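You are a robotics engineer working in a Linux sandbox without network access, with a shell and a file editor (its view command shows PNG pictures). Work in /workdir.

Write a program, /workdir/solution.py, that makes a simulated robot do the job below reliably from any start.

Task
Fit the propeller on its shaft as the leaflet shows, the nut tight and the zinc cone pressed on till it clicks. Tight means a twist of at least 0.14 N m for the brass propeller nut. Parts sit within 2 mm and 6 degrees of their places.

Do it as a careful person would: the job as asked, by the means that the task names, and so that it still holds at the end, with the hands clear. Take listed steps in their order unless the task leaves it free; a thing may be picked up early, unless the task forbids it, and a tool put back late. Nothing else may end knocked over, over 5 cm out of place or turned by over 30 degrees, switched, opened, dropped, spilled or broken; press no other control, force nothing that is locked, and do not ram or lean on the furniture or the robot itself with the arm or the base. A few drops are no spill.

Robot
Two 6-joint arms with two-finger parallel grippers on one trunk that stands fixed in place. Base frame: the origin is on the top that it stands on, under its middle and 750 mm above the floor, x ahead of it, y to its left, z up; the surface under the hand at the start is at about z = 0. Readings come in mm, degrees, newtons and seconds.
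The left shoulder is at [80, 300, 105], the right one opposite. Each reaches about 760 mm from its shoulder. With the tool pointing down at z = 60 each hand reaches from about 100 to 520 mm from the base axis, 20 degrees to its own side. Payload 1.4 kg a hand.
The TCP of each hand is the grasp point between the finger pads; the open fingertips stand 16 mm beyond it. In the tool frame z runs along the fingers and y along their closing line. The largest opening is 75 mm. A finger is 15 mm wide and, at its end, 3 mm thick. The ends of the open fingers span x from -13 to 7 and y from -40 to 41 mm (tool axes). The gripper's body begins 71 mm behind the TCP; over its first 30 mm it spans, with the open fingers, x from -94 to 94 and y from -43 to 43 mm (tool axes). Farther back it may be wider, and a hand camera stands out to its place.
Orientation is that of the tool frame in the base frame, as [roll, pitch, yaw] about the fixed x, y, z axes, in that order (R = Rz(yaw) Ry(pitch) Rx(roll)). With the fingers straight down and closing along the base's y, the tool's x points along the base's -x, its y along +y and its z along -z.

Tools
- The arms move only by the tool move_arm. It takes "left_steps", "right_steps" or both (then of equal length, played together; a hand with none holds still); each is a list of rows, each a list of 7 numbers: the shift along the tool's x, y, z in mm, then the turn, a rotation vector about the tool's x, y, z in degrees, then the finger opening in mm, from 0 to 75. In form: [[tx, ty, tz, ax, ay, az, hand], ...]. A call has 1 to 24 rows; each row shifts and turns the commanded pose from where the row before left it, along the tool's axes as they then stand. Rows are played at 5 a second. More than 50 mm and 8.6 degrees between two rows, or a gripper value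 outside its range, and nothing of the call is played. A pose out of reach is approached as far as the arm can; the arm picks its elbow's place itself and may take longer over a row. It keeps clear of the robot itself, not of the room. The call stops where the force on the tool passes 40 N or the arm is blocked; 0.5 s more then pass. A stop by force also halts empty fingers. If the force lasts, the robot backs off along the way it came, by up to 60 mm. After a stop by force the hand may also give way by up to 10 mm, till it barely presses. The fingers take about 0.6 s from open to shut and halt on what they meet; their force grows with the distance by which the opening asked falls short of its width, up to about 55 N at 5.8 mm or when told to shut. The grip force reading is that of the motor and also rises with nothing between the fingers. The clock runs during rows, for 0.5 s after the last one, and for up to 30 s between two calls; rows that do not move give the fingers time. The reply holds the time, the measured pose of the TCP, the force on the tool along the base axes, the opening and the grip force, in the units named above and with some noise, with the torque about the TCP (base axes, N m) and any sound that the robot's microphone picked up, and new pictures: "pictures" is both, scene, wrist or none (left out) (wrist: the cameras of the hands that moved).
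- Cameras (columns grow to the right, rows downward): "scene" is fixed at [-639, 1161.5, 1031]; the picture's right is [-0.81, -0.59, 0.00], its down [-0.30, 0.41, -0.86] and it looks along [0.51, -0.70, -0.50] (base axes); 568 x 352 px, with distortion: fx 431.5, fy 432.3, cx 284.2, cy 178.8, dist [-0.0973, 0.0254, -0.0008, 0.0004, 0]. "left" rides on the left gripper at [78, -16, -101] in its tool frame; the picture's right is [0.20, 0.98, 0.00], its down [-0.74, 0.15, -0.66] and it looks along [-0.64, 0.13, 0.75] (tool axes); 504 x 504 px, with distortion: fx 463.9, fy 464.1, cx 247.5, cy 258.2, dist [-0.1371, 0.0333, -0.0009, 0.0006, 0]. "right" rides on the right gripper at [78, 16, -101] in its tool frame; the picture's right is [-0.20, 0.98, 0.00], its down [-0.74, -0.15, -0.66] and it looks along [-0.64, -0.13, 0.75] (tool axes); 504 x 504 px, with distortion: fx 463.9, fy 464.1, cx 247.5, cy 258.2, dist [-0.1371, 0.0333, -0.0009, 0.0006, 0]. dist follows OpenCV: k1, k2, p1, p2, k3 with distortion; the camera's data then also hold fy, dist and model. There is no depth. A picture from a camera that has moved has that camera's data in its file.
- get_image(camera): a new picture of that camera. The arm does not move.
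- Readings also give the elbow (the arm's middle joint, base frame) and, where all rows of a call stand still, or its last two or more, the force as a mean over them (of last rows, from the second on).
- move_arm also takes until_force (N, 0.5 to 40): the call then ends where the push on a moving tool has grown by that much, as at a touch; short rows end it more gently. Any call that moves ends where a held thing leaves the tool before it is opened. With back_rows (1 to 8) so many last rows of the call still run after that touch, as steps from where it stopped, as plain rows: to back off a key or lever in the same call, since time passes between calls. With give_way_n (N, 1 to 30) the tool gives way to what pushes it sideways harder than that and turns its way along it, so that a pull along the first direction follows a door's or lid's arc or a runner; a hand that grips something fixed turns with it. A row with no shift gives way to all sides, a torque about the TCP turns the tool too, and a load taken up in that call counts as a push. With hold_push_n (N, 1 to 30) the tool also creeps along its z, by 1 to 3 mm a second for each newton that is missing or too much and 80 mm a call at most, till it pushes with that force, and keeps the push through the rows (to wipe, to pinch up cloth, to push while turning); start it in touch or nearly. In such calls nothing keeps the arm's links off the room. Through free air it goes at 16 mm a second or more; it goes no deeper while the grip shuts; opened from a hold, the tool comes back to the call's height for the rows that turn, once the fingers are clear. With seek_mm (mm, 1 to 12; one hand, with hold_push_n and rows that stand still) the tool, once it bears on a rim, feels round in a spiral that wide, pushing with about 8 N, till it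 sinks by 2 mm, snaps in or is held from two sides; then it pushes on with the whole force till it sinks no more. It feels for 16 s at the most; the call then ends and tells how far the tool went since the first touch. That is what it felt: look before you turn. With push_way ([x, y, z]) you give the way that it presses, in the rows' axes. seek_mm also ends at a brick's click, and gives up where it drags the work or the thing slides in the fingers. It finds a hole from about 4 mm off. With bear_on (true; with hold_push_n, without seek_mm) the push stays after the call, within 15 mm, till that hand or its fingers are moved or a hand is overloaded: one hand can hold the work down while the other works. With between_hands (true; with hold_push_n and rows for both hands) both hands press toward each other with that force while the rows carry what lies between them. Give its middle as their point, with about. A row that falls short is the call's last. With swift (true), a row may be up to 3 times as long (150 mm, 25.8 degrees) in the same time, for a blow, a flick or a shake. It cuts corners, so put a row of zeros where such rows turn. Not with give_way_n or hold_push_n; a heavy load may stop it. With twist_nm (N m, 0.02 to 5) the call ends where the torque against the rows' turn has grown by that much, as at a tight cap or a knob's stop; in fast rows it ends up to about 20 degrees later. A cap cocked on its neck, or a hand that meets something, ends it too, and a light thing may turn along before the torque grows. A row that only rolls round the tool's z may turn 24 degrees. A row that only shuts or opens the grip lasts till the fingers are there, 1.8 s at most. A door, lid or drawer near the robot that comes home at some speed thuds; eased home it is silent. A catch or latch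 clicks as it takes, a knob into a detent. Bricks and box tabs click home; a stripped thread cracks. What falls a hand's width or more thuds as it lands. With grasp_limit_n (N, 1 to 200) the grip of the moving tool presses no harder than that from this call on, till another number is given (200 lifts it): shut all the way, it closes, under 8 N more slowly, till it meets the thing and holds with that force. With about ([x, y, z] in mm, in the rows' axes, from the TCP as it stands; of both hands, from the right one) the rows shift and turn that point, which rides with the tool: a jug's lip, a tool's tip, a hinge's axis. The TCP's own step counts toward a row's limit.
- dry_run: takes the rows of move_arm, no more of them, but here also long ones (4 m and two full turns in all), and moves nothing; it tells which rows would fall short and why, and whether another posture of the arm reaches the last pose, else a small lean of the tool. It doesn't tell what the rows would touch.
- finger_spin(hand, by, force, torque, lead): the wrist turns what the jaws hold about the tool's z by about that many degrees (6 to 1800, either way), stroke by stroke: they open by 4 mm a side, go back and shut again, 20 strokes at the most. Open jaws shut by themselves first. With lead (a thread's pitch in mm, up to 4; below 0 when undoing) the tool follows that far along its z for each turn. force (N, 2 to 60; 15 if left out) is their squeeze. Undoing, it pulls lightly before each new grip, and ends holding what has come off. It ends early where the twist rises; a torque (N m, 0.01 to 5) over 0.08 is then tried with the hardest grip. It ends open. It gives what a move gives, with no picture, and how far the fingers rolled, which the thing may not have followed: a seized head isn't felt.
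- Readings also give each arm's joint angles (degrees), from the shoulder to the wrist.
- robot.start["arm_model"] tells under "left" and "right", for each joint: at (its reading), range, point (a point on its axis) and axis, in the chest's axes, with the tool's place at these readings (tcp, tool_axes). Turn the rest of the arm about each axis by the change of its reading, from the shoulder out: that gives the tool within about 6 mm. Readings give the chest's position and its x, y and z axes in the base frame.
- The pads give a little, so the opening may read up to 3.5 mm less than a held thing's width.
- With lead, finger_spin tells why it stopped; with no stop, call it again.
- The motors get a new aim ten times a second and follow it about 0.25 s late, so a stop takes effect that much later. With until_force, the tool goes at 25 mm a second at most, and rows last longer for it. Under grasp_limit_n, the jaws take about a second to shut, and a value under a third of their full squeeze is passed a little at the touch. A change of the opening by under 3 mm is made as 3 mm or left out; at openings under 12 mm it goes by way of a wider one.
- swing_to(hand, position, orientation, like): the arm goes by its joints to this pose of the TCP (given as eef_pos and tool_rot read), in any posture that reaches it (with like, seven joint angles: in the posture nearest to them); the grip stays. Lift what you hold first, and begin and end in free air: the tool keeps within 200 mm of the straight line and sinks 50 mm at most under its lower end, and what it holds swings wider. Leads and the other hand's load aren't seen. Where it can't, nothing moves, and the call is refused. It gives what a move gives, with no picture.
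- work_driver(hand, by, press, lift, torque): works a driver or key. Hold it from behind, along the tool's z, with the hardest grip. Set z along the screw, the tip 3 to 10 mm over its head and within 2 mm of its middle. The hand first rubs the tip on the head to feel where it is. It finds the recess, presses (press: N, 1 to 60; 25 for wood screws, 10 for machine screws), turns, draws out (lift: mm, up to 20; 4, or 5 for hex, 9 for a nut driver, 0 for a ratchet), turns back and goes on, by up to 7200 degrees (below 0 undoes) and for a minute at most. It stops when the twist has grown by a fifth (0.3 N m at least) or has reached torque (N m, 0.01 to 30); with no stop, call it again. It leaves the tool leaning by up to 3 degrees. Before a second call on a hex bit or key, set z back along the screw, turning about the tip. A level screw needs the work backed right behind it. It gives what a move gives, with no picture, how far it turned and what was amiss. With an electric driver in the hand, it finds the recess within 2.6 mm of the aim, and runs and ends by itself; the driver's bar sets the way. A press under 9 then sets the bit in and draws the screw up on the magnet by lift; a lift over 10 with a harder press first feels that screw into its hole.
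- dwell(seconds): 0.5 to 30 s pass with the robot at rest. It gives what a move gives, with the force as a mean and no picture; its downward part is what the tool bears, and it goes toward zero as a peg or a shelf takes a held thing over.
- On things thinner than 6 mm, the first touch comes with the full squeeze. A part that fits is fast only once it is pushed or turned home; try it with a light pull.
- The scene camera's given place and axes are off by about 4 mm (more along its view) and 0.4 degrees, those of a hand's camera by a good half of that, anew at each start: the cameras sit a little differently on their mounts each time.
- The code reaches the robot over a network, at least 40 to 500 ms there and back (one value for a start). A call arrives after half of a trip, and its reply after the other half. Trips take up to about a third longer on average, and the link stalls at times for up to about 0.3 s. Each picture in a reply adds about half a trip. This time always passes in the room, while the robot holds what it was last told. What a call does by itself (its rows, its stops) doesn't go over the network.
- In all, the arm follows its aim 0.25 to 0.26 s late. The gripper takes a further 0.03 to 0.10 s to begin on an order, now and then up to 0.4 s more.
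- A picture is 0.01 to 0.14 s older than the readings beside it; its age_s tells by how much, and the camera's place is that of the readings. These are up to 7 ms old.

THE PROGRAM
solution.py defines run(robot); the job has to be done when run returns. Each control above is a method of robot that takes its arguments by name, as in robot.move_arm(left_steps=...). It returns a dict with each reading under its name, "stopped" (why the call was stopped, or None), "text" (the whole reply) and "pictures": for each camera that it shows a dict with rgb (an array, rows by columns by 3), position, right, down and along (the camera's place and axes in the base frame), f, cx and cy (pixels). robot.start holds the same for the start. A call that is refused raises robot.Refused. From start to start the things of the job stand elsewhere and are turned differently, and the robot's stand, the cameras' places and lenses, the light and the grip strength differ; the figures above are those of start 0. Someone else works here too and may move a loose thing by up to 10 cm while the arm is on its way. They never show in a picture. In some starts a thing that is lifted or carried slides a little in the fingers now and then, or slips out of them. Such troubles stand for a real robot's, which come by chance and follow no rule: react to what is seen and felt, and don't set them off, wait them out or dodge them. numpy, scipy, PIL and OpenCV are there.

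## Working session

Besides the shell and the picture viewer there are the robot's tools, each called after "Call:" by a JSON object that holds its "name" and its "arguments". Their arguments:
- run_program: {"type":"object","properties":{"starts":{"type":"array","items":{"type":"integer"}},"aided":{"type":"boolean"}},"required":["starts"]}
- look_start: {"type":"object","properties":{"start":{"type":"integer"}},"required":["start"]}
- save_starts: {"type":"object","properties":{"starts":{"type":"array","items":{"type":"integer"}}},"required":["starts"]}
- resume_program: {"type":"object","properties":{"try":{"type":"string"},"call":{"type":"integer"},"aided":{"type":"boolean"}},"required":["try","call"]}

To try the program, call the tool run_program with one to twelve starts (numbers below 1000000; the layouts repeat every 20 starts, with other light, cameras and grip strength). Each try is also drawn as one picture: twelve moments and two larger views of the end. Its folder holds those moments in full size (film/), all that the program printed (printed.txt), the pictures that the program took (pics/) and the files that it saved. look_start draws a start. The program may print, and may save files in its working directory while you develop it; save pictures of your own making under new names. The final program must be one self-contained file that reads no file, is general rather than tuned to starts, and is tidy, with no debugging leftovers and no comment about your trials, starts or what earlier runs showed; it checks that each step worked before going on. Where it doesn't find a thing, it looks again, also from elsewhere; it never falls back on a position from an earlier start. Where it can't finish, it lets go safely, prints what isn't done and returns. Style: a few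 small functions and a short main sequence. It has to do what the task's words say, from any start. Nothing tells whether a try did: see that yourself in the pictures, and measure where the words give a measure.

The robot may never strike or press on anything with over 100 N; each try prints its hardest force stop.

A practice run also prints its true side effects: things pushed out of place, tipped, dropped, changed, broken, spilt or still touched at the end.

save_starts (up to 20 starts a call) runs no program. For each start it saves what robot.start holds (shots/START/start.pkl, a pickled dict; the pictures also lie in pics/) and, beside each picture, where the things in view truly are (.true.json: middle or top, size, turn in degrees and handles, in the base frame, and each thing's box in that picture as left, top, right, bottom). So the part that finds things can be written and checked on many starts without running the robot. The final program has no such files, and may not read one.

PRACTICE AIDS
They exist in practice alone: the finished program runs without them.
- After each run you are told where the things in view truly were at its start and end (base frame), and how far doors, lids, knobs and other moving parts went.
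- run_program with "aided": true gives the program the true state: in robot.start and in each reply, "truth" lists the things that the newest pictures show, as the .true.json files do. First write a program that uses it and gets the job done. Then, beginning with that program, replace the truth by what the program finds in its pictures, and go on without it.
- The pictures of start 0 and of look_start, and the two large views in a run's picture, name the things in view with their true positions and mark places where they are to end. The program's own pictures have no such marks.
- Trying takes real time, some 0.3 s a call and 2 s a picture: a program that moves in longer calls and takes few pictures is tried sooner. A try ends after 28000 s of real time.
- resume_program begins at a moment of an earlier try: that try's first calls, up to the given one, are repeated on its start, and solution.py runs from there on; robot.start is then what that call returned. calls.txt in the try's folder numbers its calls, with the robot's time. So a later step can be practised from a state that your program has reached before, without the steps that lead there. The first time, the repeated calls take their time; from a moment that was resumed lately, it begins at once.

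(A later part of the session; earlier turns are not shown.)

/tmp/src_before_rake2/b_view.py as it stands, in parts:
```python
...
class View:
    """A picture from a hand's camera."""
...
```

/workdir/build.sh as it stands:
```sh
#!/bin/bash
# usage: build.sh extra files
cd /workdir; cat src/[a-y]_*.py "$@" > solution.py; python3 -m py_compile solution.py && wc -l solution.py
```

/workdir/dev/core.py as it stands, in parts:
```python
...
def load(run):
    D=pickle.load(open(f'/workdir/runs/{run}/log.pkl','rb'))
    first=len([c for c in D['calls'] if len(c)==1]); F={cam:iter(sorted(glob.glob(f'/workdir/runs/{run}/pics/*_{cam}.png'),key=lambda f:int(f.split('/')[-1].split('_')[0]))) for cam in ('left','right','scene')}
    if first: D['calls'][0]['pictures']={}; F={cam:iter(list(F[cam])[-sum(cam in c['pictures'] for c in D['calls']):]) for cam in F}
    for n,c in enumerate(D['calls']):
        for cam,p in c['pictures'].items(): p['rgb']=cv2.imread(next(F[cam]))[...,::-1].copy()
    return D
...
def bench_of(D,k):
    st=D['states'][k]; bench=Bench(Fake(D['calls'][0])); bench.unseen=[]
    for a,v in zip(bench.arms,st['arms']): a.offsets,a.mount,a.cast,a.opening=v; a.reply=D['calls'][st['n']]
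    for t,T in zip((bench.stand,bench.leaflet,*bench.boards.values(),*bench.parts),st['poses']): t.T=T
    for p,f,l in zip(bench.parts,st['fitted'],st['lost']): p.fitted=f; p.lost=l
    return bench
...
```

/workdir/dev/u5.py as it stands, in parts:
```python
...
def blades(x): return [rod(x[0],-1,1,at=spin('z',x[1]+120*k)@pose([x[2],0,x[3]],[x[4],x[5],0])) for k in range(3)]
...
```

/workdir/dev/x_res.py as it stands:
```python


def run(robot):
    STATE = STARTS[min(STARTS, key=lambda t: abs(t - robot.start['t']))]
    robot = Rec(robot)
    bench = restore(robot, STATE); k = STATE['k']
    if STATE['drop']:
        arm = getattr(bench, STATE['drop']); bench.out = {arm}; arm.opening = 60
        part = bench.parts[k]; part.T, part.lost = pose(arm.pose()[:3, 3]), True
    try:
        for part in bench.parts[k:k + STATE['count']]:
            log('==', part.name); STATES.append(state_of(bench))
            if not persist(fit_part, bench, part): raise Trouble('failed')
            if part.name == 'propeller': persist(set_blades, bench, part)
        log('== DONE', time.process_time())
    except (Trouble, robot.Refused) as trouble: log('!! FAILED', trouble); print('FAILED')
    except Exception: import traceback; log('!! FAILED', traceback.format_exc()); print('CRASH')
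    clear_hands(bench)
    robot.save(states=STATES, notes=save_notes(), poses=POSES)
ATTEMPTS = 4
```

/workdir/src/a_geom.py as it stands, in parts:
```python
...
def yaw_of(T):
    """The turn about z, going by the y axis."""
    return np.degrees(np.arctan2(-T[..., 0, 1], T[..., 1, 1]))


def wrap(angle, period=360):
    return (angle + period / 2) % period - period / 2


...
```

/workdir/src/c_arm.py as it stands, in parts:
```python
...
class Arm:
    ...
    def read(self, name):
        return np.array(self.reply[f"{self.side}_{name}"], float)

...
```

Call:
{"name": "run_program", "arguments": {"starts": [140,141,142,143,144]}}

```text
start 140: the program ran to its end; ended at 696 s after 378 calls; force stops 0; side effects: none; picture: runs/049_start140/film.png
truly, at the start (base frame, mm): propeller shaft stand middle [287.0, 51.0, 80.0], turned -179.0 degrees; brass thrust washer middle [286.0, -121.0, 14.0], turned 174.0 degrees; white propeller middle [269.0, 270.0, 37.0], turned -90.0 degrees; orange drive sleeve middle [300.0, -331.0, 36.0], turned 62.0 degrees; steel spacer middle [378.0, -282.0, 13.0], turned -134.0 degrees; dark lock washer middle [235.0, -151.0, 18.0], turned -90.0 degrees; brass propeller nut middle [161.0, -173.0, 15.0], turned -61.0 degrees; zinc nose cone middle [369.0, -353.0, 21.0], turned 72.0 degrees; propeller board middle [266.0, 279.0, 11.0], turned -90.0 degrees; hardware board middle [265.0, -221.0, 11.0], turned -90.0 degrees; propeller leaflet middle [536.0, 49.0, 133.0], turned -88.0 degrees
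truly, at the end (base frame, mm): propeller shaft stand middle [287.0, 51.0, 80.0], turned -179.0 degrees; white propeller middle [279.0, 57.0, 87.0], turned -180.0 degrees; orange drive sleeve middle [287.0, 51.0, 97.0], turned 90.0 degrees; steel spacer middle [287.0, 52.0, 128.0], turned -80.0 degrees; dark lock washer middle [287.0, 51.0, 133.0], turned -62.0 degrees; brass propeller nut middle [287.0, 51.0, 140.0], turned 101.0 degrees; zinc nose cone middle [287.0, 51.0, 164.0], turned 173.0 degrees; propeller board middle [265.0, 279.0, 11.0], turned -90.0 degrees; hardware board middle [265.0, -221.0, 11.0], turned -90.0 degrees; propeller leaflet middle [536.0, 49.0, 133.0], turned -88.0 degrees
truly, parts that move: plug tester hood turns from 0 (shut) to 100 (open) degrees: -0 at the start, -0 to -0 on the way, -0 at the end

start 141: the program ran to its end; ended at 779 s after 408 calls; force stops 0; side effects: none; picture: runs/049_start141/film.png
truly, at the start (base frame, mm): propeller shaft stand middle [323.0, 145.0, 80.0], turned 7.0 degrees; brass thrust washer middle [399.0, -139.0, 14.0], turned 118.0 degrees; white propeller middle [375.0, 345.0, 37.0], turned -8.0 degrees; steel spacer middle [356.0, -218.0, 13.0], turned -125.0 degrees; dark lock washer middle [285.0, -55.0, 18.0], turned -90.0 degrees; brass propeller nut middle [179.0, -31.0, 12.0], turned -90.0 degrees; zinc nose cone middle [299.0, -224.0, 25.0], turned -43.0 degrees; propeller board middle [315.0, 375.0, 11.0], turned -90.0 degrees; hardware board middle [315.0, -125.0, 11.0], turned -90.0 degrees; propeller leaflet middle [585.0, 125.0, 133.0], turned -90.0 degrees; used spark plug middle [260.0, -545.0, 45.0], turned -180.0 degrees; used spark plug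 middle [224.0, -545.0, 45.0], turned -180.0 degrees; spark plug block middle [224.0, -545.0, 15.0], turned -180.0 degrees; plug tester hood middle [468.0, -650.0, 127.0], turned to -0.0 degrees (shut 0.0, open 100.0); spark plug tester middle [445.0, -650.0, 68.0], turned -90.0 degrees; spark plug tester test key middle [384.0, -672.0, 50.0], slid to -0.0 (shut 0.0, open 2.0)
truly, at the end (base frame, mm): propeller shaft stand middle [323.0, 145.0, 80.0], turned 7.0 degrees; white propeller middle [332.0, 139.0, 87.0], turned 0.0 degrees; orange drive sleeve middle [323.0, 145.0, 97.0], turned -91.0 degrees; steel spacer middle [324.0, 145.0, 128.0], turned -108.0 degrees; dark lock washer middle [323.0, 146.0, 133.0], turned -85.0 degrees; brass propeller nut middle [323.0, 145.0, 140.0], turned -74.0 degrees; zinc nose cone middle [323.0, 145.0, 164.0], turned 20.0 degrees; propeller board middle [315.0, 375.0, 11.0], turned -90.0 degrees; used spark plug middle [224.0, -545.0, 45.0], turned -180.0 degrees; used spark plug middle [260.0, -545.0, 45.0], turned -180.0 degrees; spark plug block middle [224.0, -545.0, 15.0], turned -180.0 degrees; hardware board middle [315.0, -125.0, 11.0], turned -90.0 degrees; spark plug tester test key middle [384.0, -672.0, 50.0], slid to -0.0 (shut 0.0, open 2.0); plug tester hood middle [468.0, -650.0, 127.0], turned to -0.0 degrees (shut 0.0, open 100.0); spark plug tester middle [445.0, -650.0, 68.0], turned -90.0 degrees; propeller leaflet middle [585.0, 125.0, 133.0], turned -90.0 degrees
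truly, parts that move: plug tester hood turns from 0 (shut) to 100 (open) degrees: -0 at the start, -0 to -0 on the way, -0 at the end; spark plug tester test key slides from 0 (shut) to 2 (open) mm: -0 at the start, -0 to -0 on the way, -0 at the end
spacer: the spacer is not where it was

start 142: the program ran to its end; ended at 856 s after 491 calls; force stops 0; side effects: none; picture: runs/049_start142/film.png
truly, at the start (base frame, mm): propeller shaft stand middle [203.0, -18.0, 80.0], turned -112.0 degrees; brass thrust washer middle [284.0, -173.0, 14.0], turned 11.0 degrees; white propeller middle [270.0, 219.0, 37.0], turned -90.0 degrees; orange drive sleeve middle [150.0, -169.0, 36.0], turned 59.0 degrees; steel spacer middle [254.0, -271.0, 13.0], turned 158.0 degrees; dark lock washer middle [232.0, -202.0, 18.0], turned -90.0 degrees; brass propeller nut middle [283.0, -353.0, 15.0], turned -128.0 degrees; zinc nose cone middle [319.0, -278.0, 25.0], turned -48.0 degrees; hardware board middle [262.0, -272.0, 11.0], turned -90.0 degrees; propeller board middle [266.0, 228.0, 11.0], turned -90.0 degrees; propeller leaflet middle [533.0, 62.0, 133.0], turned -92.0 degrees
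truly, at the end (base frame, mm): propeller shaft stand middle [203.0, -18.0, 80.0], turned -112.0 degrees; white propeller middle [194.0, -23.0, 87.0], turned -113.0 degrees; orange drive sleeve middle [203.0, -18.0, 98.0], turned 66.0 degrees; steel spacer middle [203.0, -18.0, 128.0], turned -125.0 degrees; dark lock washer middle [203.0, -18.0, 133.0], turned -30.0 degrees; brass propeller nut middle [203.0, -18.0, 140.0], turned 121.0 degrees; zinc nose cone middle [203.0, -18.0, 164.0], turned 8.0 degrees; hardware board middle [262.0, -272.0, 11.0], turned -90.0 degrees; propeller board middle [265.0, 228.0, 11.0], turned -90.0 degrees; used spark plug middle [210.0, -695.0, 45.0], turned -180.0 degrees; spark plug block middle [174.0, -695.0, 15.0], turned -180.0 degrees

start 143: the program ran to its end; ended at 768 s after 425 calls; force stops 0; side effects: none; picture: runs/049_start143/film.png
truly, at the start (base frame, mm): propeller shaft stand middle [305.0, 35.0, 80.0], turned 16.0 degrees; brass thrust washer middle [219.0, -136.0, 14.0], turned -154.0 degrees; white propeller middle [319.0, 266.0, 37.0], turned -90.0 degrees; orange drive sleeve middle [496.0, -231.0, 16.0], turned -88.0 degrees; steel spacer middle [364.0, -152.0, 13.0], turned -158.0 degrees; dark lock washer middle [285.0, -155.0, 18.0], turned -90.0 degrees; brass propeller nut middle [402.0, -355.0, 11.0], turned 87.0 degrees; zinc nose cone middle [339.0, -227.0, 25.0], turned 172.0 degrees; propeller board middle [315.0, 275.0, 11.0], turned -90.0 degrees; hardware board middle [315.0, -225.0, 11.0], turned -90.0 degrees; propeller leaflet middle [576.0, 12.0, 133.0], turned -89.0 degrees; used spark plug middle [260.0, -645.0, 45.0], turned -180.0 degrees;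 used spark plug middle [224.0, -645.0, 45.0], turned -180.0 degrees; spark plug block middle [224.0, -645.0, 15.0], turned -180.0 degrees
truly, at the end (base frame, mm): propeller shaft stand middle [305.0, 36.0, 80.0], turned 16.0 degrees; white propeller middle [315.0, 30.0, 87.0], turned 9.0 degrees; orange drive sleeve middle [305.0, 35.0, 97.0], turned 8.0 degrees; dark lock washer middle [304.0, 35.0, 133.0], turned -83.0 degrees; brass propeller nut middle [305.0, 36.0, 140.0], turned -83.0 degrees; zinc nose cone middle [305.0, 36.0, 164.0], turned -153.0 degrees; propeller board middle [314.0, 275.0, 11.0], turned -90.0 degrees; hardware board middle [315.0, -225.0, 11.0], turned -90.0 degrees; used spark plug middle [224.0, -645.0, 45.0], turned -180.0 degrees; used spark plug middle [260.0, -645.0, 45.0], turned -180.0 degrees; spark plug block middle [224.0, -645.0, 15.0], turned -180.0 degrees
truly, parts that move: plug tester hood turns from 0 (shut) to 100 (open) degrees: -0 at the start, -0 to -0 on the way, -0 at the end; spark plug tester test key slides from 0 (shut) to 2 (open) mm: -0 at the start, -0 to -0 on the way, -0 at the end
thrust washer: the thrust washer was not gripped

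start 144: the program ran to its end; ended at 797 s after 402 calls; force stops 0; side effects: none; picture: runs/049_start144/film.png
truly, at the start (base frame, mm): propeller shaft stand middle [323.0, 34.0, 80.0], turned 95.0 degrees; brass thrust washer middle [454.0, -242.0, 10.0], turned 166.0 degrees; white propeller middle [319.0, 266.0, 37.0], turned -90.0 degrees; orange drive sleeve middle [198.0, -115.0, 36.0], turned -140.0 degrees; steel spacer middle [446.0, -104.0, 10.0], turned 180.0 degrees; dark lock washer middle [285.0, -155.0, 18.0], turned -90.0 degrees; brass propeller nut middle [424.0, -335.0, 15.0], turned 106.0 degrees; zinc nose cone middle [410.0, -163.0, 25.0], turned -93.0 degrees; propeller board middle [315.0, 275.0, 11.0], turned -90.0 degrees; hardware board middle [315.0, -225.0, 11.0], turned -90.0 degrees; propeller leaflet middle [588.0, 50.0, 133.0], turned -89.0 degrees; used spark plug middle [260.0, -645.0, 45.0], turned -180.0 degrees; used spark plug middle [224.0, -645.0, 45.0], turned -180.0 degrees; spark plug block middle [224.0, -645.0, 15.0], turned -180.0 degrees
truly, at the end (base frame, mm): propeller shaft stand middle [323.0, 34.0, 80.0], turned 95.0 degrees; white propeller middle [329.0, 43.0, 87.0], turned 94.0 degrees; orange drive sleeve middle [323.0, 34.0, 97.0], turned -178.0 degrees; dark lock washer middle [324.0, 34.0, 133.0], turned -74.0 degrees; brass propeller nut middle [323.0, 34.0, 140.0], turned -83.0 degrees; zinc nose cone middle [323.0, 34.0, 164.0], turned -60.0 degrees; propeller board middle [314.0, 275.0, 11.0], turned -90.0 degrees; hardware board middle [315.0, -225.0, 11.0], turned -90.0 degrees; used spark plug middle [224.0, -645.0, 45.0], turned -180.0 degrees; spark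 plug block middle [224.0, -645.0, 15.0], turned -180.0 degrees
truly, parts that move: plug tester hood turns from 0 (shut) to 100 (open) degrees: -0 at the start, -0 to -0 on the way, -0 at the end
```

View /workdir/runs/049_start143/film.png

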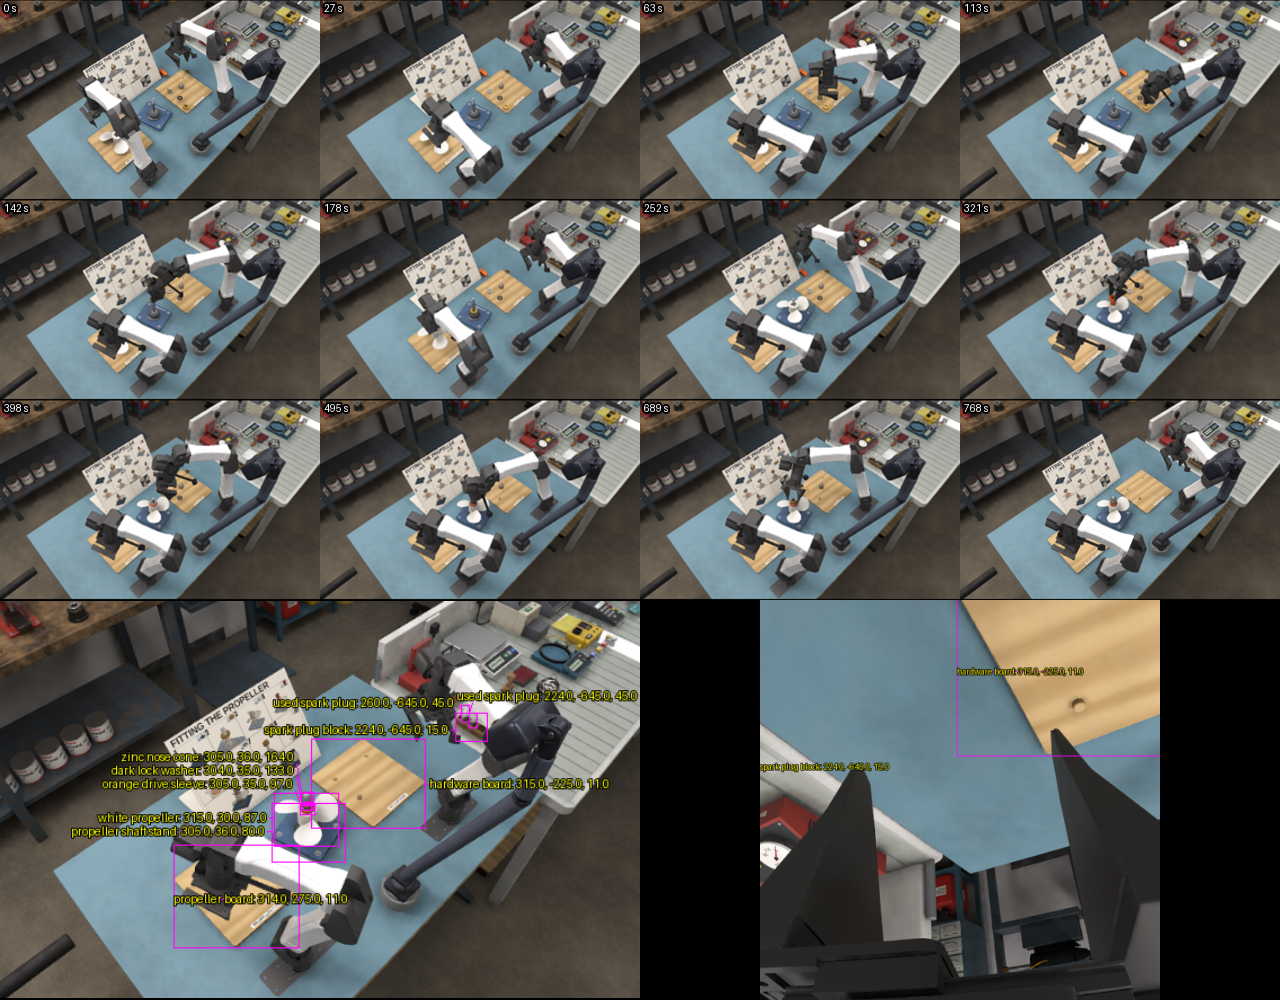

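```bash
cd /workdir; cat dev/rec.py; for r in runs/048_*; do echo $r; grep "blades lack\|turned .* of" $r/log.txt | cut -c1-120; done
```

```text
# ---- development recorder
import pickle, time, sys
def log(*a): print(*a, file=open('log.txt', 'a'))
np.set_printoptions(suppress=True, linewidth=200, precision=1)
class Rec:
    def __init__(s, robot):
        s.r = robot; s.start = robot.start; s.Refused = robot.Refused; s.n = 0; s.calls = [s.strip(robot.start)]; s.last = robot.start
    def strip(s, r):
        r = dict(r); r['pictures'] = {k: {a: b for a, b in v.items() if a != 'rgb'} for k, v in (r.get('pictures') or {}).items()}; return r
    def __getattr__(s, name):
        def f(**kw):
            r = getattr(s.r, name)(**kw); s.n += 1; s.last = r; s.calls.append(s.strip(r))
            side = 'left' if 'left_steps' in kw or kw.get('hand') == 'left' else 'right'
            rows = np.array(kw.get(side + '_steps', [[0] * 7]))
            if name != 'dry_run':
                log(f'  #{s.n} t{r["t"]} {side[0]} n{len(rows)} d{rows[:, :6].sum(0)} w{rows[-1, 6]:.0f}', {k: v for k, v in kw.items() if 'steps' not in k}, '->', r[side + '_eef_pos'], 'F', r[side + '_contact_force'], 'M', r[side + '_ft_torque'], 'w', r[side + '_gripper_width'], 'g', r[side + '_grip_force'], '|'.join(l for l in r['text'].split('\n') if not l.startswith(('left', 'right', 'chest', 't:', 'truth'))), {k: v for k, v in r.items() if not k.startswith(('left', 'right', 'chest')) and k not in ('t', 'truth', 'text', 'stopped', 'pictures')} or '')
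            return r
        return f
    def save(s, **extra): pickle.dump(dict(calls=s.calls, **extra), open('log.pkl', 'wb'))
def truth(r, name):
    for t in r.get('truth', []):
        if name in t['name']: return t
KEY={'thrust washer':'thrust','sleeve':'sleeve','spacer':'spacer','lock washer':'lock w','nut':'propeller nut','cone':'cone','propeller':'white prop'}
STATES=[]; NOTES=[]; POSES=[]; TRUE={}
def note(view, model, T):
    if view.arm is not None: NOTES.append((view.__dict__.setdefault("uid", len(NOTES)), view.arm.side, view.pixel(apply(T, view.outline(model, T)[0])), view.arm.robot.n if hasattr(view.arm.robot,'n') else 0)); POSES.append((NOTES[-1][3], view.arm.side, sys._getframe(1).f_code.co_name, getattr(sys._getframe(1).f_locals.get('part'), 'name', ''), T.copy()))
def true_offset(r, part):
    t = truth(r, KEY[part.name]); s = truth(r, 'shaft stand')
    if s: TRUE['stand'] = s
    s = TRUE.get('stand')
    if t and s: return f"{np.array(t['centre']) - [*s['centre'][:2], part.height / 2]} tilt {t['tilt']} yaw {t['yaw']}"
def save_notes():
    out = {}
    for i, view, px, n in NOTES: out.setdefault(i, [n, view, []])[2].append(px.astype(np.float32))
    return list(out.values())
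def state_of(bench):
    return dict(n=bench.robot.n, arms=[(a.offsets, a.mount, a.cast, a.opening) for a in bench.arms], poses=[None if t.T is None else t.T.copy() for t in (bench.stand, bench.leaflet, *bench.boards.values(), *bench.parts)], fitted=[p.fitted for p in bench.parts], lost=[p.lost for p in bench.parts], out=[a.side for a in bench.out])
def restore(robot, st):
    global find_mount, colour_cast
    find_mount = lambda *a: None; colour_cast = lambda *a: None
    robot.start = dict(robot.start); robot.start['pictures'] = {'left': {'rgb': 0}, 'right': {'rgb': 0}}
    bench = Bench(robot); bench.unseen = []; robot.n = st["n"]; robot.calls = robot.calls[:1] + [dict(pictures={})] * st["n"]
    for a, v in zip(bench.arms, st['arms']): a.offsets, a.mount, a.cast, a.opening = v
    for t, T in zip((bench.stand, bench.leaflet, *bench.boards.values(), *bench.parts), st['poses']): t.T = T
    for p, f in zip(bench.parts, st['fitted']): p.fitted = f
    for p, f in zip(bench.parts, st['lost']): p.lost = f
    bench.out = {a for a in bench.arms if a.side in st['out']}
    return bench
runs/048_start135
   blades lack -175.9 true [-9.  5. 59.] tilt 0 yaw -179.0 5.0
   turned -59 of -60 53.4 [-0.8  1.6 -0.4]
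   blades lack -117.0 true [ 1. 10. 59.] tilt 0 yaw 122.0 5.0
   turned -59 of -60 53.1 [-1.3  1.9  0.2]
   blades lack -57.5 true [10.  4. 59.] tilt 0 yaw 62.0 5.0
   turned -57 of -58 52.8 [-0.8  0.9  2.1]
   blades lack -0.5 true [ 9. -6. 59.] tilt 0 yaw 5.0 5.0
runs/048_start136
   blades lack -108.6 true [-11.   0.  59.] tilt 0 yaw -140.0 111.0
   turned -108 of -109 52.8 [-0.8 -1.  -1.8]
   blades lack -0.3 true [ 3. 11. 59.] tilt 0 yaw 111.0 111.0
runs/048_start137
   blades lack 49.7 true [-11.  -1.  59.] tilt 0 yaw -140.0 -91.0
   turned 49 of 50 52.8 [-0.9 -0.8  0.4]
   blades lack 0.5 true [-6. -8. 59.] tilt 0 yaw -91.0 -91.0
runs/048_start138
   blades lack 175.3 true [-10.   0.  59.] tilt 0 yaw -151.0 25.0
   turned 119 of 120 53.5 [ 0.1 -0.7  6.1]
   blades lack 56.2 true [  5. -11.  59.] tilt 0 yaw -32.0 25.0
   turned 56 of 56 53.4 [-3.3  3.4  4.1]
   blades lack 0.6 true [11. -3. 59.] tilt 0 yaw 24.0 25.0
runs/048_start139
   blades lack -107.3 true [ -1. -10.  59.] tilt 0 yaw -60.0 -168.0
   turned -107 of -107 52.8 [-0.5 -2.2  2. ]
   blades lack -2.1 true [-10.   5.  59.] tilt 0 yaw -166.0 -168.0
   turned -1 of -2 53.0 [1.9 0.8 4.8]
   blades lack -0.7 true [-10.   5.  59.] tilt 0 yaw -167.0 -168.0
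```

```bash
cd /workdir; cat > dev/pyaw.py <<'E'
import sys, glob, pickle, numpy as np
for run in sorted(sum([glob.glob(f'/workdir/runs/{p}*') for p in sys.argv[1:]], [])):
    try: D = pickle.load(open(run + '/log.pkl', 'rb'))
    except Exception as e: continue
    ns = [s['n'] for s in D['states']] + [10**6]
    out = []; st = None
    for k in range(2, len(ns) - 1):
        seq = []
        for n, c in enumerate(D['calls']):
            if ns[k] - 2 <= n < ns[k + 1]:
                for t in c.get('truth', []):
                    if 'white prop' in t['name'] and (not seq or seq[-1][1] != t['yaw']): seq.append((n, t['yaw']))
                    if 'shaft stand' in t['name']: st = t['yaw']
        out.append(['', '', 'slv', 'spc', 'lock', 'nut', 'cone'][k] + ' ' + ' '.join(f'{y:.0f}' for n, y in seq))
    print(run.split('/')[-1], st, ' | '.join(out))
E
python3 dev/pyaw.py 044 045 048
```

```text
044_start120 -179.0 slv -161 | spc -161 | lock -161 | nut -161 | cone -161
044_start121 7.0 slv -42 -41 | spc -41 | lock -41 | nut -41 -42 | cone -42
044_start122 -112.0 slv -129 -130 | spc -130 | lock -130 | nut -130 -131 | cone -131
044_start123 16.0 slv -138 -137 -138 -137 | spc -137 | lock -137 | nut -137 -138 | cone -138
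044_start124 95.0 slv -128 -130 -129 | spc -129 | lock -129 | nut -129 -130 | cone -130
045_start125 -69.0 slv -139 | spc -139 | lock -139 | nut -139 -140 -139 | cone -139
045_start126 173.0 slv -160 -161 | spc -161 | lock -161 | nut -161 -162 | cone -162
045_start127 161.0 slv -139 | spc -139 | lock -139 | nut -139 -140 | cone -140
045_start128 -10.0 slv -129 | spc -129 | lock -129 | nut -129 -130 | cone -130
045_start129 -79.0 slv -139 -138 | spc -138 | lock -138 | nut -138 -139 | cone -139
048_start135 5.0 slv 5 | spc 5 | lock 5 | nut 5 4 | cone 4
048_start136 111.0 slv 111 110 111 112 111 | spc 111 | lock 111 | nut 111 110 | cone 110
048_start137 -91.0 slv -91 -92 | spc -92 | lock -92 | nut -92 -93 | cone -93
048_start138 25.0 slv 24 | spc 24 | lock 24 | nut 24 23 | cone 23
048_start139 -168.0 slv -167 | spc -167 | lock -167 | nut -167 -168 | cone -168
```

```bash
cd /workdir; ./build.sh dev/rec.py
```

```text
1655 solution.py
```

Call:
{"name": "run_program", "arguments": {"starts": [141,143], "aided": true}}

```text
start 141: the program ran to its end; ended at 830 s after 448 calls; force stops 0; side effects: none; picture: runs/050_start141/film.png
truly, at the start (base frame, mm): propeller shaft stand middle [323.0, 145.0, 80.0], turned 7.0 degrees; brass thrust washer middle [399.0, -139.0, 14.0], turned 118.0 degrees; white propeller middle [375.0, 345.0, 37.0], turned -8.0 degrees; steel spacer middle [356.0, -218.0, 13.0], turned -125.0 degrees; dark lock washer middle [285.0, -55.0, 18.0], turned -90.0 degrees; brass propeller nut middle [179.0, -31.0, 12.0], turned -90.0 degrees; zinc nose cone middle [299.0, -224.0, 25.0], turned -43.0 degrees; propeller board middle [315.0, 375.0, 11.0], turned -90.0 degrees; hardware board middle [315.0, -125.0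, 11.0], turned -90.0 degrees; propeller leaflet middle [585.0, 125.0, 133.0], turned -90.0 degrees; used spark plug middle [260.0, -545.0, 45.0], turned -180.0 degrees; used spark plug middle [224.0, -545.0, 45.0], turned -180.0 degrees; spark plug block middle [224.0, -545.0, 15.0], turned -180.0 degrees; plug tester hood middle [468.0, -650.0, 127.0], turned to -0.0 degrees (shut 0.0, open 100.0); spark plug tester middle [445.0, -650.0, 68.0], turned -90.0 degrees; spark plug tester test key middle [384.0, -672.0, 50.0], slid to -0.0 (shut 0.0, open 2.0)
truly, at the end (base frame, mm): propeller shaft stand middle [323.0, 145.0, 80.0], turned 7.0 degrees; white propeller middle [332.0, 138.0, 87.0], turned -4.0 degrees; orange drive sleeve middle [323.0, 145.0, 97.0], turned -95.0 degrees; steel spacer middle [324.0, 145.0, 128.0], turned -60.0 degrees; dark lock washer middle [323.0, 145.0, 133.0], turned -66.0 degrees; brass propeller nut middle [323.0, 145.0, 140.0], turned -72.0 degrees; zinc nose cone middle [323.0, 145.0, 164.0], turned -2.0 degrees; propeller board middle [315.0, 375.0, 11.0], turned -90.0 degrees; used spark plug middle [224.0, -545.0, 45.0], turned -180.0 degrees; used spark plug middle [260.0, -545.0, 45.0], turned -180.0 degrees; spark plug block middle [224.0, -545.0, 15.0], turned -180.0 degrees; hardware board middle [315.0, -124.0, 11.0], turned -90.0 degrees; spark plug tester test key middle [384.0, -672.0, 50.0], slid to -0.0 (shut 0.0, open 2.0); plug tester hood middle [468.0, -650.0, 127.0], turned to -0.0 degrees (shut 0.0, open 100.0); spark plug tester middle [445.0, -650.0, 68.0], turned -90.0 degrees; propeller leaflet middle [585.0, 125.0, 133.0], turned -90.0 degrees
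truly, parts that move: plug tester hood turns from 0 (shut) to 100 (open) degrees: -0 at the start, -0 to -0 on the way, -0 at the end; spark plug tester test key slides from 0 (shut) to 2 (open) mm: -0 at the start, -0 to -0 on the way, -0 at the end
spacer: the spacer is not where it was
spacer: the spacer is not where it was
spacer: the spacer is not where it was

start 143: the program ran to its end; ended at 712 s after 402 calls; force stops 0; side effects: none; picture: runs/050_start143/film.png
truly, at the start (base frame, mm): propeller shaft stand middle [305.0, 35.0, 80.0], turned 16.0 degrees; brass thrust washer middle [219.0, -136.0, 14.0], turned -154.0 degrees; white propeller middle [319.0, 266.0, 37.0], turned -90.0 degrees; orange drive sleeve middle [496.0, -231.0, 16.0], turned -88.0 degrees; steel spacer middle [364.0, -152.0, 13.0], turned -158.0 degrees; dark lock washer middle [285.0, -155.0, 18.0], turned -90.0 degrees; brass propeller nut middle [402.0, -355.0, 11.0], turned 87.0 degrees; zinc nose cone middle [339.0, -227.0, 25.0], turned 172.0 degrees; propeller board middle [315.0, 275.0, 11.0], turned -90.0 degrees; hardware board middle [315.0, -225.0, 11.0], turned -90.0 degrees; propeller leaflet middle [576.0, 12.0, 133.0], turned -89.0 degrees; used spark plug middle [260.0, -645.0, 45.0], turned -180.0 degrees; used spark plug middle [224.0, -645.0, 45.0], turned -180.0 degrees; spark plug block middle [224.0, -645.0, 15.0], turned -180.0 degrees
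truly, at the end (base frame, mm): propeller shaft stand middle [305.0, 36.0, 80.0], turned 16.0 degrees; white propeller middle [316.0, 31.0, 87.0], turned 13.0 degrees; orange drive sleeve middle [305.0, 36.0, 97.0], turned -77.0 degrees; dark lock washer middle [306.0, 35.0, 133.0], turned -72.0 degrees; brass propeller nut middle [305.0, 36.0, 140.0], turned -85.0 degrees; zinc nose cone middle [305.0, 36.0, 164.0], turned -164.0 degrees; propeller board middle [315.0, 275.0, 11.0], turned -90.0 degrees; hardware board middle [315.0, -225.0, 11.0], turned -90.0 degrees; used spark plug middle [224.0, -645.0, 45.0], turned -180.0 degrees; used spark plug middle [260.0, -645.0, 45.0], turned -180.0 degrees; spark plug block middle [224.0, -645.0, 15.0], turned -180.0 degrees
truly, parts that move: plug tester hood turns from 0 (shut) to 100 (open) degrees: -0 at the start, -0 to -0 on the way, -0 at the end
```

```bash
cd /workdir; python3 dev/pyaw.py 050; for r in runs/050_*; do echo $r; grep "blades lack\|turned .* of\|strokes" $r/log.txt | cut -c1-120; done; sed -n '/== sleeve/,/== lock/p' runs/050_start141/log.txt | grep -v "^  #[^|]*g [0-9.]*  *$" | cut -c1-200 | head -90
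```

```text
050_start141 7.0 slv 6 3 2 1 2 1 2 -3 | spc -3 | lock -3 | nut -3 -4 | cone -4
050_start143 16.0 slv 14 | spc 14 | lock 14 | nut 14 13 | cone 13
runs/050_start141
   strokes left pitch 30 -87.89127868812209 32.108721311877915
   blades lack 58.5 true [  1. -11.  59.] tilt 0 yaw -52.0 7.0
   turned 58 of 58 53.0 [-3.2  2.4  6.7]
   blades lack 1.0 true [10. -5. 59.] tilt 0 yaw 6.0 7.0
   strokes left pitch 30 -87.89127868812209 32.108721311877915
runs/050_start143
   strokes left pitch 30 -106.76906514920017 13.230934850799827
   blades lack 153.1 true [-10.  -1.  59.] tilt 0 yaw -138.0 16.0
   turned 119 of 120 52.7 [-2.   2.6  2.1]
   blades lack 34.0 true [ 7. -9. 59.] tilt 0 yaw -19.0 16.0
   turned 33 of 34 53.4 [-1.6  1.6  2.9]
   blades lack 1.5 true [11. -4. 59.] tilt 0 yaw 14.0 16.0
   strokes right pitch 40 -8.097705369711328 111.90229463028868
== sleeve
   track sleeve [453.5 -38.7  31.6] tilt 1 score 0.76
   plan sleeve seat_for 263 cost 3.3 ('pitch 50', array([0., 0., 0.]), array([ 26.1,  16. , 111. ,  10.7, -23.2, -24.5]))
   track sleeve [455.2 -40.8  30.2] tilt 1 score 0.56
   track sleeve [454.6 -40.4  29.5] tilt 1 score 0.61
   at grasp, miss [-0.1  1.2 -0. ]
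   in hand sleeve [-1.8 -0.7  2.5  3.   2.1  4. ] score 0.45
   in hand sleeve [-0.9 -0.9  1.2 -3.4  2.2 -2. ] score 0.50
   aim sleeve [ -1.5  -1.4 173.4] yaw 53 true [ -1.    2.  174.4] tilt 1 yaw -82.0
   in hand sleeve [-0.  -0.   0.1 -0.  -0.   0. ] score 0.52
   aim sleeve [ -0.1   1.3 172.9] yaw 49 true [  0.    4.  173.4] tilt 3 yaw -85.0
   over [0, 0] [-0.1  1.  91.2] true [  0.    4.  162.4] tilt 4 yaw -85.0
   then [-0.3 -0.5 -8.8] true [  0.    2.  151.4] tilt 3 yaw -86.0
  #141 t265.7 r n24 d[44.8  5.8 37.8 -0.  -0.  -0. ] w0 {'until_force': 6} -> [328.8, 128.1, 178.7] F [-2.5, -0.8, -0.3] M [-0.05, 0.02, 0.01] w 37.7 g 53.7 stopped in row 14 (right hand): the force o
   height 54.4 of -0.3 true [  1.    2.  126.5] tilt 3 yaw -86.0
  #143 t271.8 r n22 d[41.7  5.6 33.6  0.  -0.   0. ] w0 {'until_force': 6} -> [330.0, 130.2, 174.3] F [-1.0, -1.3, -1.7] M [-0.02, -0.01, -0.02] w 37.6 g 53.0 stopped in row 6 (right hand): the force 
   height 50.5 of -0.3 true [  1.    2.  122.5] tilt 4 yaw -87.0
  #145 t277.7 r n19 d[35.1  4.5 29.   0.   0.   0. ] w0 {'until_force': 6} -> [329.4, 130.8, 166.0] F [-1.3, -1.6, -1.7] M [0.01, 0.0, -0.02] w 37.6 g 52.9 stopped in row 5 (right hand): the force on 
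   height 41.9 of -0.3 true [  0.    2.  113.5] tilt 4 yaw -87.0
  #147 t284.3 r n16 d[29.7  3.9 24.1  0.   0.  -0. ] w0 {'until_force': 6} -> [329.9, 130.2, 149.7] F [-3.2, -2.5, -1.6] M [0.29, -0.01, -0.03] w 37.6 g 53.6 stopped in row 8 (right hand): the force o
   height 25.7 of -0.3 true [ 1.   1.  97.5] tilt 4 yaw -88.0
  #149 t289.8 r n10 d[19.   2.2 15.3 -0.   0.  -0. ] w0 {'until_force': 6} -> [330.0, 129.6, 146.8] F [-2.2, -3.9, -2.2] M [0.23, -0.02, -0.05] w 37.6 g 53.1 stopped in row 3 (right hand): the force o
   height 22.8 of -0.3 true [ 1.   1.  94.5] tilt 3 yaw -88.0
  #151 t295.4 r n9 d[16.7  2.  13.5  0.   0.   0. ] w0 {'until_force': 6} -> [329.5, 129.8, 144.6] F [-1.7, -3.3, -0.8] M [0.27, -0.04, -0.05] w 37.6 g 53.2 stopped in row 3 (right hand): the force on
   height 20.5 of -0.3 true [ 1.   1.  92.5] tilt 3 yaw -88.0
  #153 t301.0 r n8 d[14.1  1.6 11.5 -0.   0.  -0. ] w0 {'until_force': 6} -> [329.6, 129.4, 140.1] F [-2.9, -4.4, -1.5] M [0.35, -0.07, -0.03] w 37.6 g 52.9 stopped in row 3 (right hand): the force on
   height 16.1 of -0.3 true [ 1.   1.  88.5] tilt 3 yaw -88.0
  #155 t306.5 r n6 d[10.2  1.3  8.3 -0.  -0.  -0. ] w0 {'until_force': 6} -> [329.7, 129.2, 136.3] F [-1.3, -2.6, 0.4] M [0.27, 0.0, -0.1] w 37.6 g 53.3 stopped in row 2 (right hand): the force on the
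   height 12.2 of -0.3 true [ 1.   1.  84.5] tilt 2 yaw -88.0
  #157 t312.1 r n4 d[ 7.1  0.8  5.8 -0.   0.  -0. ] w0 {'until_force': 6} -> [329.3, 129.0, 131.6] F [-2.3, -4.1, 0.3] M [0.08, -0.01, -0.03] w 37.6 g 53.6 stopped in row 3 (right hand): the force on 
   height 7.7 of -0.3 true [ 1.   0.  80.5] tilt 2 yaw -88.0
  #158 t315.7 r n18 d[ 3.9  0.4  3.1 -0.  -0.   0. ] w0 {'until_force': 12} -> [328.6, 129.0, 132.5] F [-0.2, -0.1, 2.7] M [0.14, -0.02, -0.03] w 37.6 g 52.9 stopped in row 15 (right hand): the force 
  #159 t316.9 r n4 d[6.6 0.9 5.4 0.  0.  0. ] w0 {'until_force': 6} -> [328.6, 128.9, 132.6] F [-0.9, 0.6, 2.6] M [0.05, 0.05, -0.05] w 37.6 g 53.2 stopped in row 3 (right hand): the force on the tool
   height 8.1 of -0.3 true [ 1.   0.  79.5] tilt 2 yaw -93.0
   shaft [ 1.8 -1.8 -1.5] score 0.39
   on shaft sleeve [ 0.3 -0.8  0.4  0.6  0.9  5.2] score 0.59 true [ 0.   0.  71.5] tilt 0 yaw -93.0
== spacer
   track spacer [ 369.5 -211.6    8.8] tilt 2 score 0.68
   track cone [ 313.2 -219.9   21.3] tilt 2 score 0.81
   plan spacer seat_for 336 cost 2.4 ('pitch 40', array([0., 0., 0.]), array([ 15.7,  -8.8, 143.9,   8.1,   2.1,  -0.8]))
   track spacer [ 371.3 -212.2    8.3] tilt 2 score 0.41
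   track spacer [ 374.3 -208.5   13. ] tilt 2 score 0.09
!! TROUBLE the spacer is not where it was
   track cone [ 313.7 -220.4   21.3] tilt 1 score 0.82
   found spacer [ 369.  -212.5   10. ] tilt 2 score 0.67
   track spacer [ 370.4 -212.1    7.9] tilt 0 score 0.69
   track cone [ 313.7 -220.2   21.1] tilt 2 score 0.83
   plan spacer seat_for 336 cost 3.2 ('pitch 40', array([0., 0., 2.]), array([ 12.6,  -8.6, 143.4,   8.8,  -5.9, -10.4]))
   track spacer [ 369.1 -212.5    9.1] tilt 1 score 0.45
   track spacer [ 367.6 -211.5    9.6] tilt 2 score 0.22
!! TROUBLE the spacer is not where it was
   track cone [ 314.6 -219.7   21.3] tilt 2 score 0.81
   found spacer [ 369.9 -211.1    9.8] tilt 2 score 0.64
   track spacer [ 370.1 -211.     8.2] tilt 1 score 0.70
   track cone [ 313.5 -219.8   21.1] tilt 2 score 0.82
   plan spacer seat_for 341 cost 2.6 ('pitch 40', array([0., 0., 0.]), array([ 17. ,  -8.3, 143.7,   8.2,   5.3,   3. ]))
   track spacer [ 371.3 -211.3    8.2] tilt 2 score 0.41
   track spacer [ 371.1 -210.8    8.8] tilt 2 score 0.09
!! TROUBLE the spacer is not where it was
   track cone [ 313.8 -220.4   21.1] tilt 1 score 0.84
   found spacer [ 369.1 -213.1    9.5] tilt 3 score 0.64
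   track spacer [ 370.6 -211.7    7.8] tilt 2 score 0.71
   track cone [ 313.4 -220.    21.7] tilt 1 score 0.83
   plan spacer seat_for 339 cost 3.7 ('pitch 40', array([0., 0., 2.]), array([ 22.2,  -5.9, 140.2,  13.7,  20.3,  22.8]))
   track spacer [ 367.3 -210.7   10. ] tilt 1 score 0.51
   track spacer [ 369.7 -209.8    9.1] tilt 2 score 0.56
   at grasp, miss [-1.5  0.4  0.7]
   in hand spacer [-0.1 -0.1 -1.7  0.3  1.3 -0.7] score 0.56
   in hand spacer [ 0.1 -0.1 -0.1 -0.1  0.3  0.3] score 0.57
   shaft [-0.3 -4.7 -0.1] score 0.56
   aim spacer [ -1.5   3.1 173.8] yaw 59 true [ -1.   3. 174.] tilt 0 yaw -56.0
   in hand spacer [-0.  -0.   0.   0.   0.  -0.3] score 0.56
   shaft [-0.1 -4.4  0.3] score 0.53
   aim spacer [  1.2   0.  170.6] yaw 59 true [  1.   1. 170.] tilt 0 yaw -56.0
   over [0, 0] [ 0.4  1.6 40.8] true [  2.   1. 165.] tilt 1 yaw -56.0
   then [ 0.3  0.9 -8. ] true [  1.   0. 151.] tilt 0 yaw -56.0
   height 0.5 of -0.0 true [  1.   1. 125.] tilt 0 yaw -56.0
   shaft [ 0.5 -1.4 -1.6] score 0.40
   on shaft spacer [-0.1 -0.4 -0.1  0.3 -0.2 -0.3] score 0.63 true [  1.   0. 124.] tilt 0 yaw -56.0
== lock washer
```

```bash
cd /workdir; cat dev/core.py; cat dev/ed.py; cat dev/res.py; grep -n "on shaft propeller\|on shaft sleeve" -B3 runs/050_start141/log.txt | cut -c1-160 | grep "pictures\|on shaft"
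```

```text
import glob,pickle,json,sys,time
for f in sorted(glob.glob('/workdir/src/[a-y]_*.py')): exec(compile(open(f).read(),f,'exec'))
np.set_printoptions(suppress=True,linewidth=200,precision=2)
class Fake:
    def __init__(s,st): s.start=pickle.load(open(f'/workdir/shots/{st%20}/start.pkl','rb')) if isinstance(st,int) else st
def truths(st):
    T={}
    for f in glob.glob(f'/workdir/shots/{st%20}/pics/*.true.json'):
        d=json.load(open(f)); d=d.get('things',d) if isinstance(d,dict) else d
        for t in d: T[t['name']]=t
    return T
def draw(view,model,T,im=None,col=(255,0,0),s=1):
    im=cv2.resize(view.rgb,None,fx=s,fy=s,interpolation=cv2.INTER_CUBIC) if im is None else im
    P,D=view.outline(model,T)
    for u in view.pixel(apply(T,P)): cv2.circle(im,tuple(np.int32(((u+.5)*s-.5)*16)),10,col,-1,cv2.LINE_AA,4)
    return im
def sheet(ims,cols,size=None,out='/workdir/pics/m.png'):
    ims=[cv2.resize(i,(size,size),interpolation=cv2.INTER_AREA) if size else i for i in ims]
    ims=[np.ascontiguousarray(i[::-1,::-1]) for i in ims]
    for k,i in enumerate(ims): cv2.putText(i,str(k),(3,13),0,.45,(255,255,0),1)
    ims+=[0*ims[0]]*(-len(ims)%cols)
    cv2.imwrite(out,np.vstack([np.hstack(ims[k:k+cols]) for k in range(0,len(ims),cols)])[...,::-1])
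def load(run):
    D=pickle.load(open(f'/workdir/runs/{run}/log.pkl','rb'))
    first=len([c for c in D['calls'] if len(c)==1]); F={cam:iter(sorted(glob.glob(f'/workdir/runs/{run}/pics/*_{cam}.png'),key=lambda f:int(f.split('/')[-1].split('_')[0]))) for cam in ('left','right','scene')}
    if first: D['calls'][0]['pictures']={}; F={cam:iter(list(F[cam])[-sum(cam in c['pictures'] for c in D['calls']):]) for cam in F}
    for n,c in enumerate(D['calls']):
        for cam,p in c['pictures'].items(): p['rgb']=cv2.imread(next(F[cam]))[...,::-1].copy()
    return D
def views_of(D,offsets=None):
    arms={s:Arm(Fake(D['calls'][0]),s) for s in ('left','right')}; out=[]
    if offsets:
        for s in arms: arms[s].offsets=offsets[s]
    for n,c in enumerate(D['calls']):
        for cam,p in c['pictures'].items():
            if cam!='scene':
                arms[cam].reply=c; v=View(p,arms[cam]); v.n=n; v.reply=c; out.append(v)
    return arms,out
def alltruth(D):
    T={}
    for c in D['calls'][::-1]:
        for t in c.get('truth',[]): T[t['name']]=t
    return T
def bench_of(D,k):
    st=D['states'][k]; bench=Bench(Fake(D['calls'][0])); bench.unseen=[]
    for a,v in zip(bench.arms,st['arms']): a.offsets,a.mount,a.cast,a.opening=v; a.reply=D['calls'][st['n']]
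    for t,T in zip((bench.stand,bench.leaflet,*bench.boards.values(),*bench.parts),st['poses']): t.T=T
    for p,f,l in zip(bench.parts,st['fitted'],st['lost']): p.fitted=f; p.lost=l
    return bench
log=print; note=lambda *a:None; truth=lambda *a:None; KEY={p.name:p.name for p in make_parts()}; true_offset=lambda *a:None
def sub(f, *pairs):
    f = '/workdir/src/' + f.replace('.py', '') + '.py'; s = open(f).read()
    for a, b in zip(pairs[::2], pairs[1::2]):
        assert s.count(a) == 1, (f, s.count(a), a)
        s = s.replace(a, b)
    open(f, 'w').write(s)
def redef(f, name, text):
    import re
    f = '/workdir/src/' + f.replace('.py', '') + '.py'; s = open(f).read()
    m = re.search(r'^( *)def %s\(.*?(?=\n\n\n|\n\n\1def |\n\Z|\n\n\1@)' % name, s, re.S | re.M); assert m, name
    open(f, 'w').write(s[:m.start()] + text.strip('\n') + s[m.end():])
# usage: res.py run,k,count[,call,side] ... [extra files]
import sys,pickle,base64,subprocess
extra=[x for x in sys.argv[1:] if x.endswith('.py')]; S={}
for a in [x.split(',') for x in sys.argv[1:] if x not in extra]:
    D=pickle.load(open(f'/workdir/runs/{a[0]}/log.pkl','rb')); k=int(a[1]); st=dict([s for s in D['states'] if sum(s['fitted'])==k][0],k=k,count=int(a[2]),drop=None)
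    if len(a)>3: st.update(n=int(a[3]),drop=a[4])
    S[D['calls'][st['n']]['t']]=st; print(a[0],'resume at call',st['n'])
open('/workdir/dev/state.py','w').write(f"\nimport base64\nSTARTS = pickle.loads(base64.b64decode({base64.b64encode(pickle.dumps(S))}))\n")
subprocess.run(['/workdir/build.sh','dev/rec.py','dev/state.py','dev/x_res.py',*extra])
137-  #103 t206.4 l n1 d[0. 0. 0. 0. 0. 0.] w75 {'pictures': 'wrist'} -> [250.0, 177.1, 208.6] F [-0.6, 0.4, -0.7] M [-0.02, -0.01, -0.03] w 75.0 g 0.0  
139:   on shaft propeller [ 0.3 -0.8 -1.3  0.5  0.2 -0.3] score 0.61 true [  1. -11.  59.] tilt 0 yaw -52.0
143-  #106 t210.0 l n1 d[0. 0. 0. 0. 0. 0.] w75 {'pictures': 'wrist'} -> [325.8, 145.1, 132.4] F [0.2, -0.8, 0.2] M [0.01, 0.0, 0.01] w 75.0 g 0.1  
145:   on shaft propeller [ 0.1  0.1 -0.1  0.1  0.   0.7] score 0.61 true [  1. -11.  59.] tilt 0 yaw -52.0
155-  #114 t222.2 l n1 d[0. 0. 0. 0. 0. 0.] w75 {'pictures': 'wrist'} -> [324.8, 147.2, 131.6] F [0.0, -0.6, 0.5] M [-0.02, 0.0, 0.05] w 75.0 g 0.0  
157:   on shaft propeller [-0.2 -0.1 -0.5  0.2 -0.1 -0.2] score 0.59 true [10. -5. 59.] tilt 0 yaw 6.0
231-  #164 t326.7 r n1 d[0. 0. 0. 0. 0. 0.] w75 {'pictures': 'wrist'} -> [279.4, 63.2, 208.3] F [-0.5, -0.5, -0.7] M [-0.04, 0.0, 0.02] w 74.6 g 0.1  
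233:   on shaft sleeve [ 0.3 -0.8  0.4  0.6  0.9  5.2] score 0.59 true [ 0.   0.  71.5] tilt 0 yaw -93.0
```

```bash
cd /workdir; cat > dev/blade0.py <<'E'
exec(open('/workdir/dev/core.py').read())
out=[]
for run in sorted(sum([glob.glob(f'/workdir/runs/{p}_*') for p in ('044','045','048','050')],[])):
    run=run.split('/')[-1]; D=load(run); st=D['states'][2]; bench=bench_of(D,2)
    ns=[s['n'] for s in D['states']]
    sy=[t['yaw'] for c in D['calls'] for t in c.get('truth',[]) if 'shaft stand' in t['name']][-1]
    for n,side,fn,name,T in D['poses']:
        if fn=='see_on_shaft' and name in ('propeller','sleeve','spacer','lock washer'):
            c=D['calls'][n]; tp=[t for t in c.get('truth',[]) if 'white prop' in t['name']]
            if not tp or side not in c['pictures']: continue
            arm=bench.left if side=='left' else bench.right; arm.reply=c
            v=View(c['pictures'][side],arm); v.arm=None
            part=[p for p in bench.parts if p.name==name][0]
            if abs(T[2,3]-part.seat)>4: continue
            yaw=yaw_of(bench.stand.T)+wrap(tp[0]['yaw']-sy,360)+90
            if abs(wrap(yaw_of(bench.stand.T)-sy+90))>0: pass
            out.append(dict(run=run,n=n,name=name,view=v,foot=T[:3,3]-[0,0,part.seat-59],yaw=yaw,stand=bench.stand.T,sy=sy,T=T,ty=tp[0]['yaw']))
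    print(run,len(out),'stand',yaw_of(bench.stand.T),sy,flush=True)
for o in out:
    o['view']={k:v for k,v in o['view'].__dict__.items()}
pickle.dump(out,open('/workdir/dev/blades.pkl','wb'))
E
python3 dev/blade0.py
```

```text
044_start120 4 stand 2.1383580758345175 -179.0
044_start121 8 stand 9.014304777990176 7.0
044_start122 12 stand 66.46113271027914 -112.0
044_start123 16 stand -166.65376332001375 16.0
044_start124 20 stand 92.84134477408321 95.0
045_start125 24 stand 109.6759904299248 -69.0
045_start126 28 stand 172.73827536746185 173.0
045_start127 32 stand 159.28117023404286 161.0
045_start128 36 stand -10.60351161892643 -10.0
045_start129 40 stand 99.77354492204277 -79.0
048_start135 48 stand 4.058000219263248 5.0
048_start136 54 stand 111.62869620832726 111.0
048_start137 60 stand -90.59176298134085 -91.0
048_start138 67 stand 25.880930232224436 25.0
048_start139 74 stand -168.56164318693698 -168.0
050_start141 80 stand 8.828895634683624 7.0
050_start143 87 stand 13.150672744030192 16.0
```

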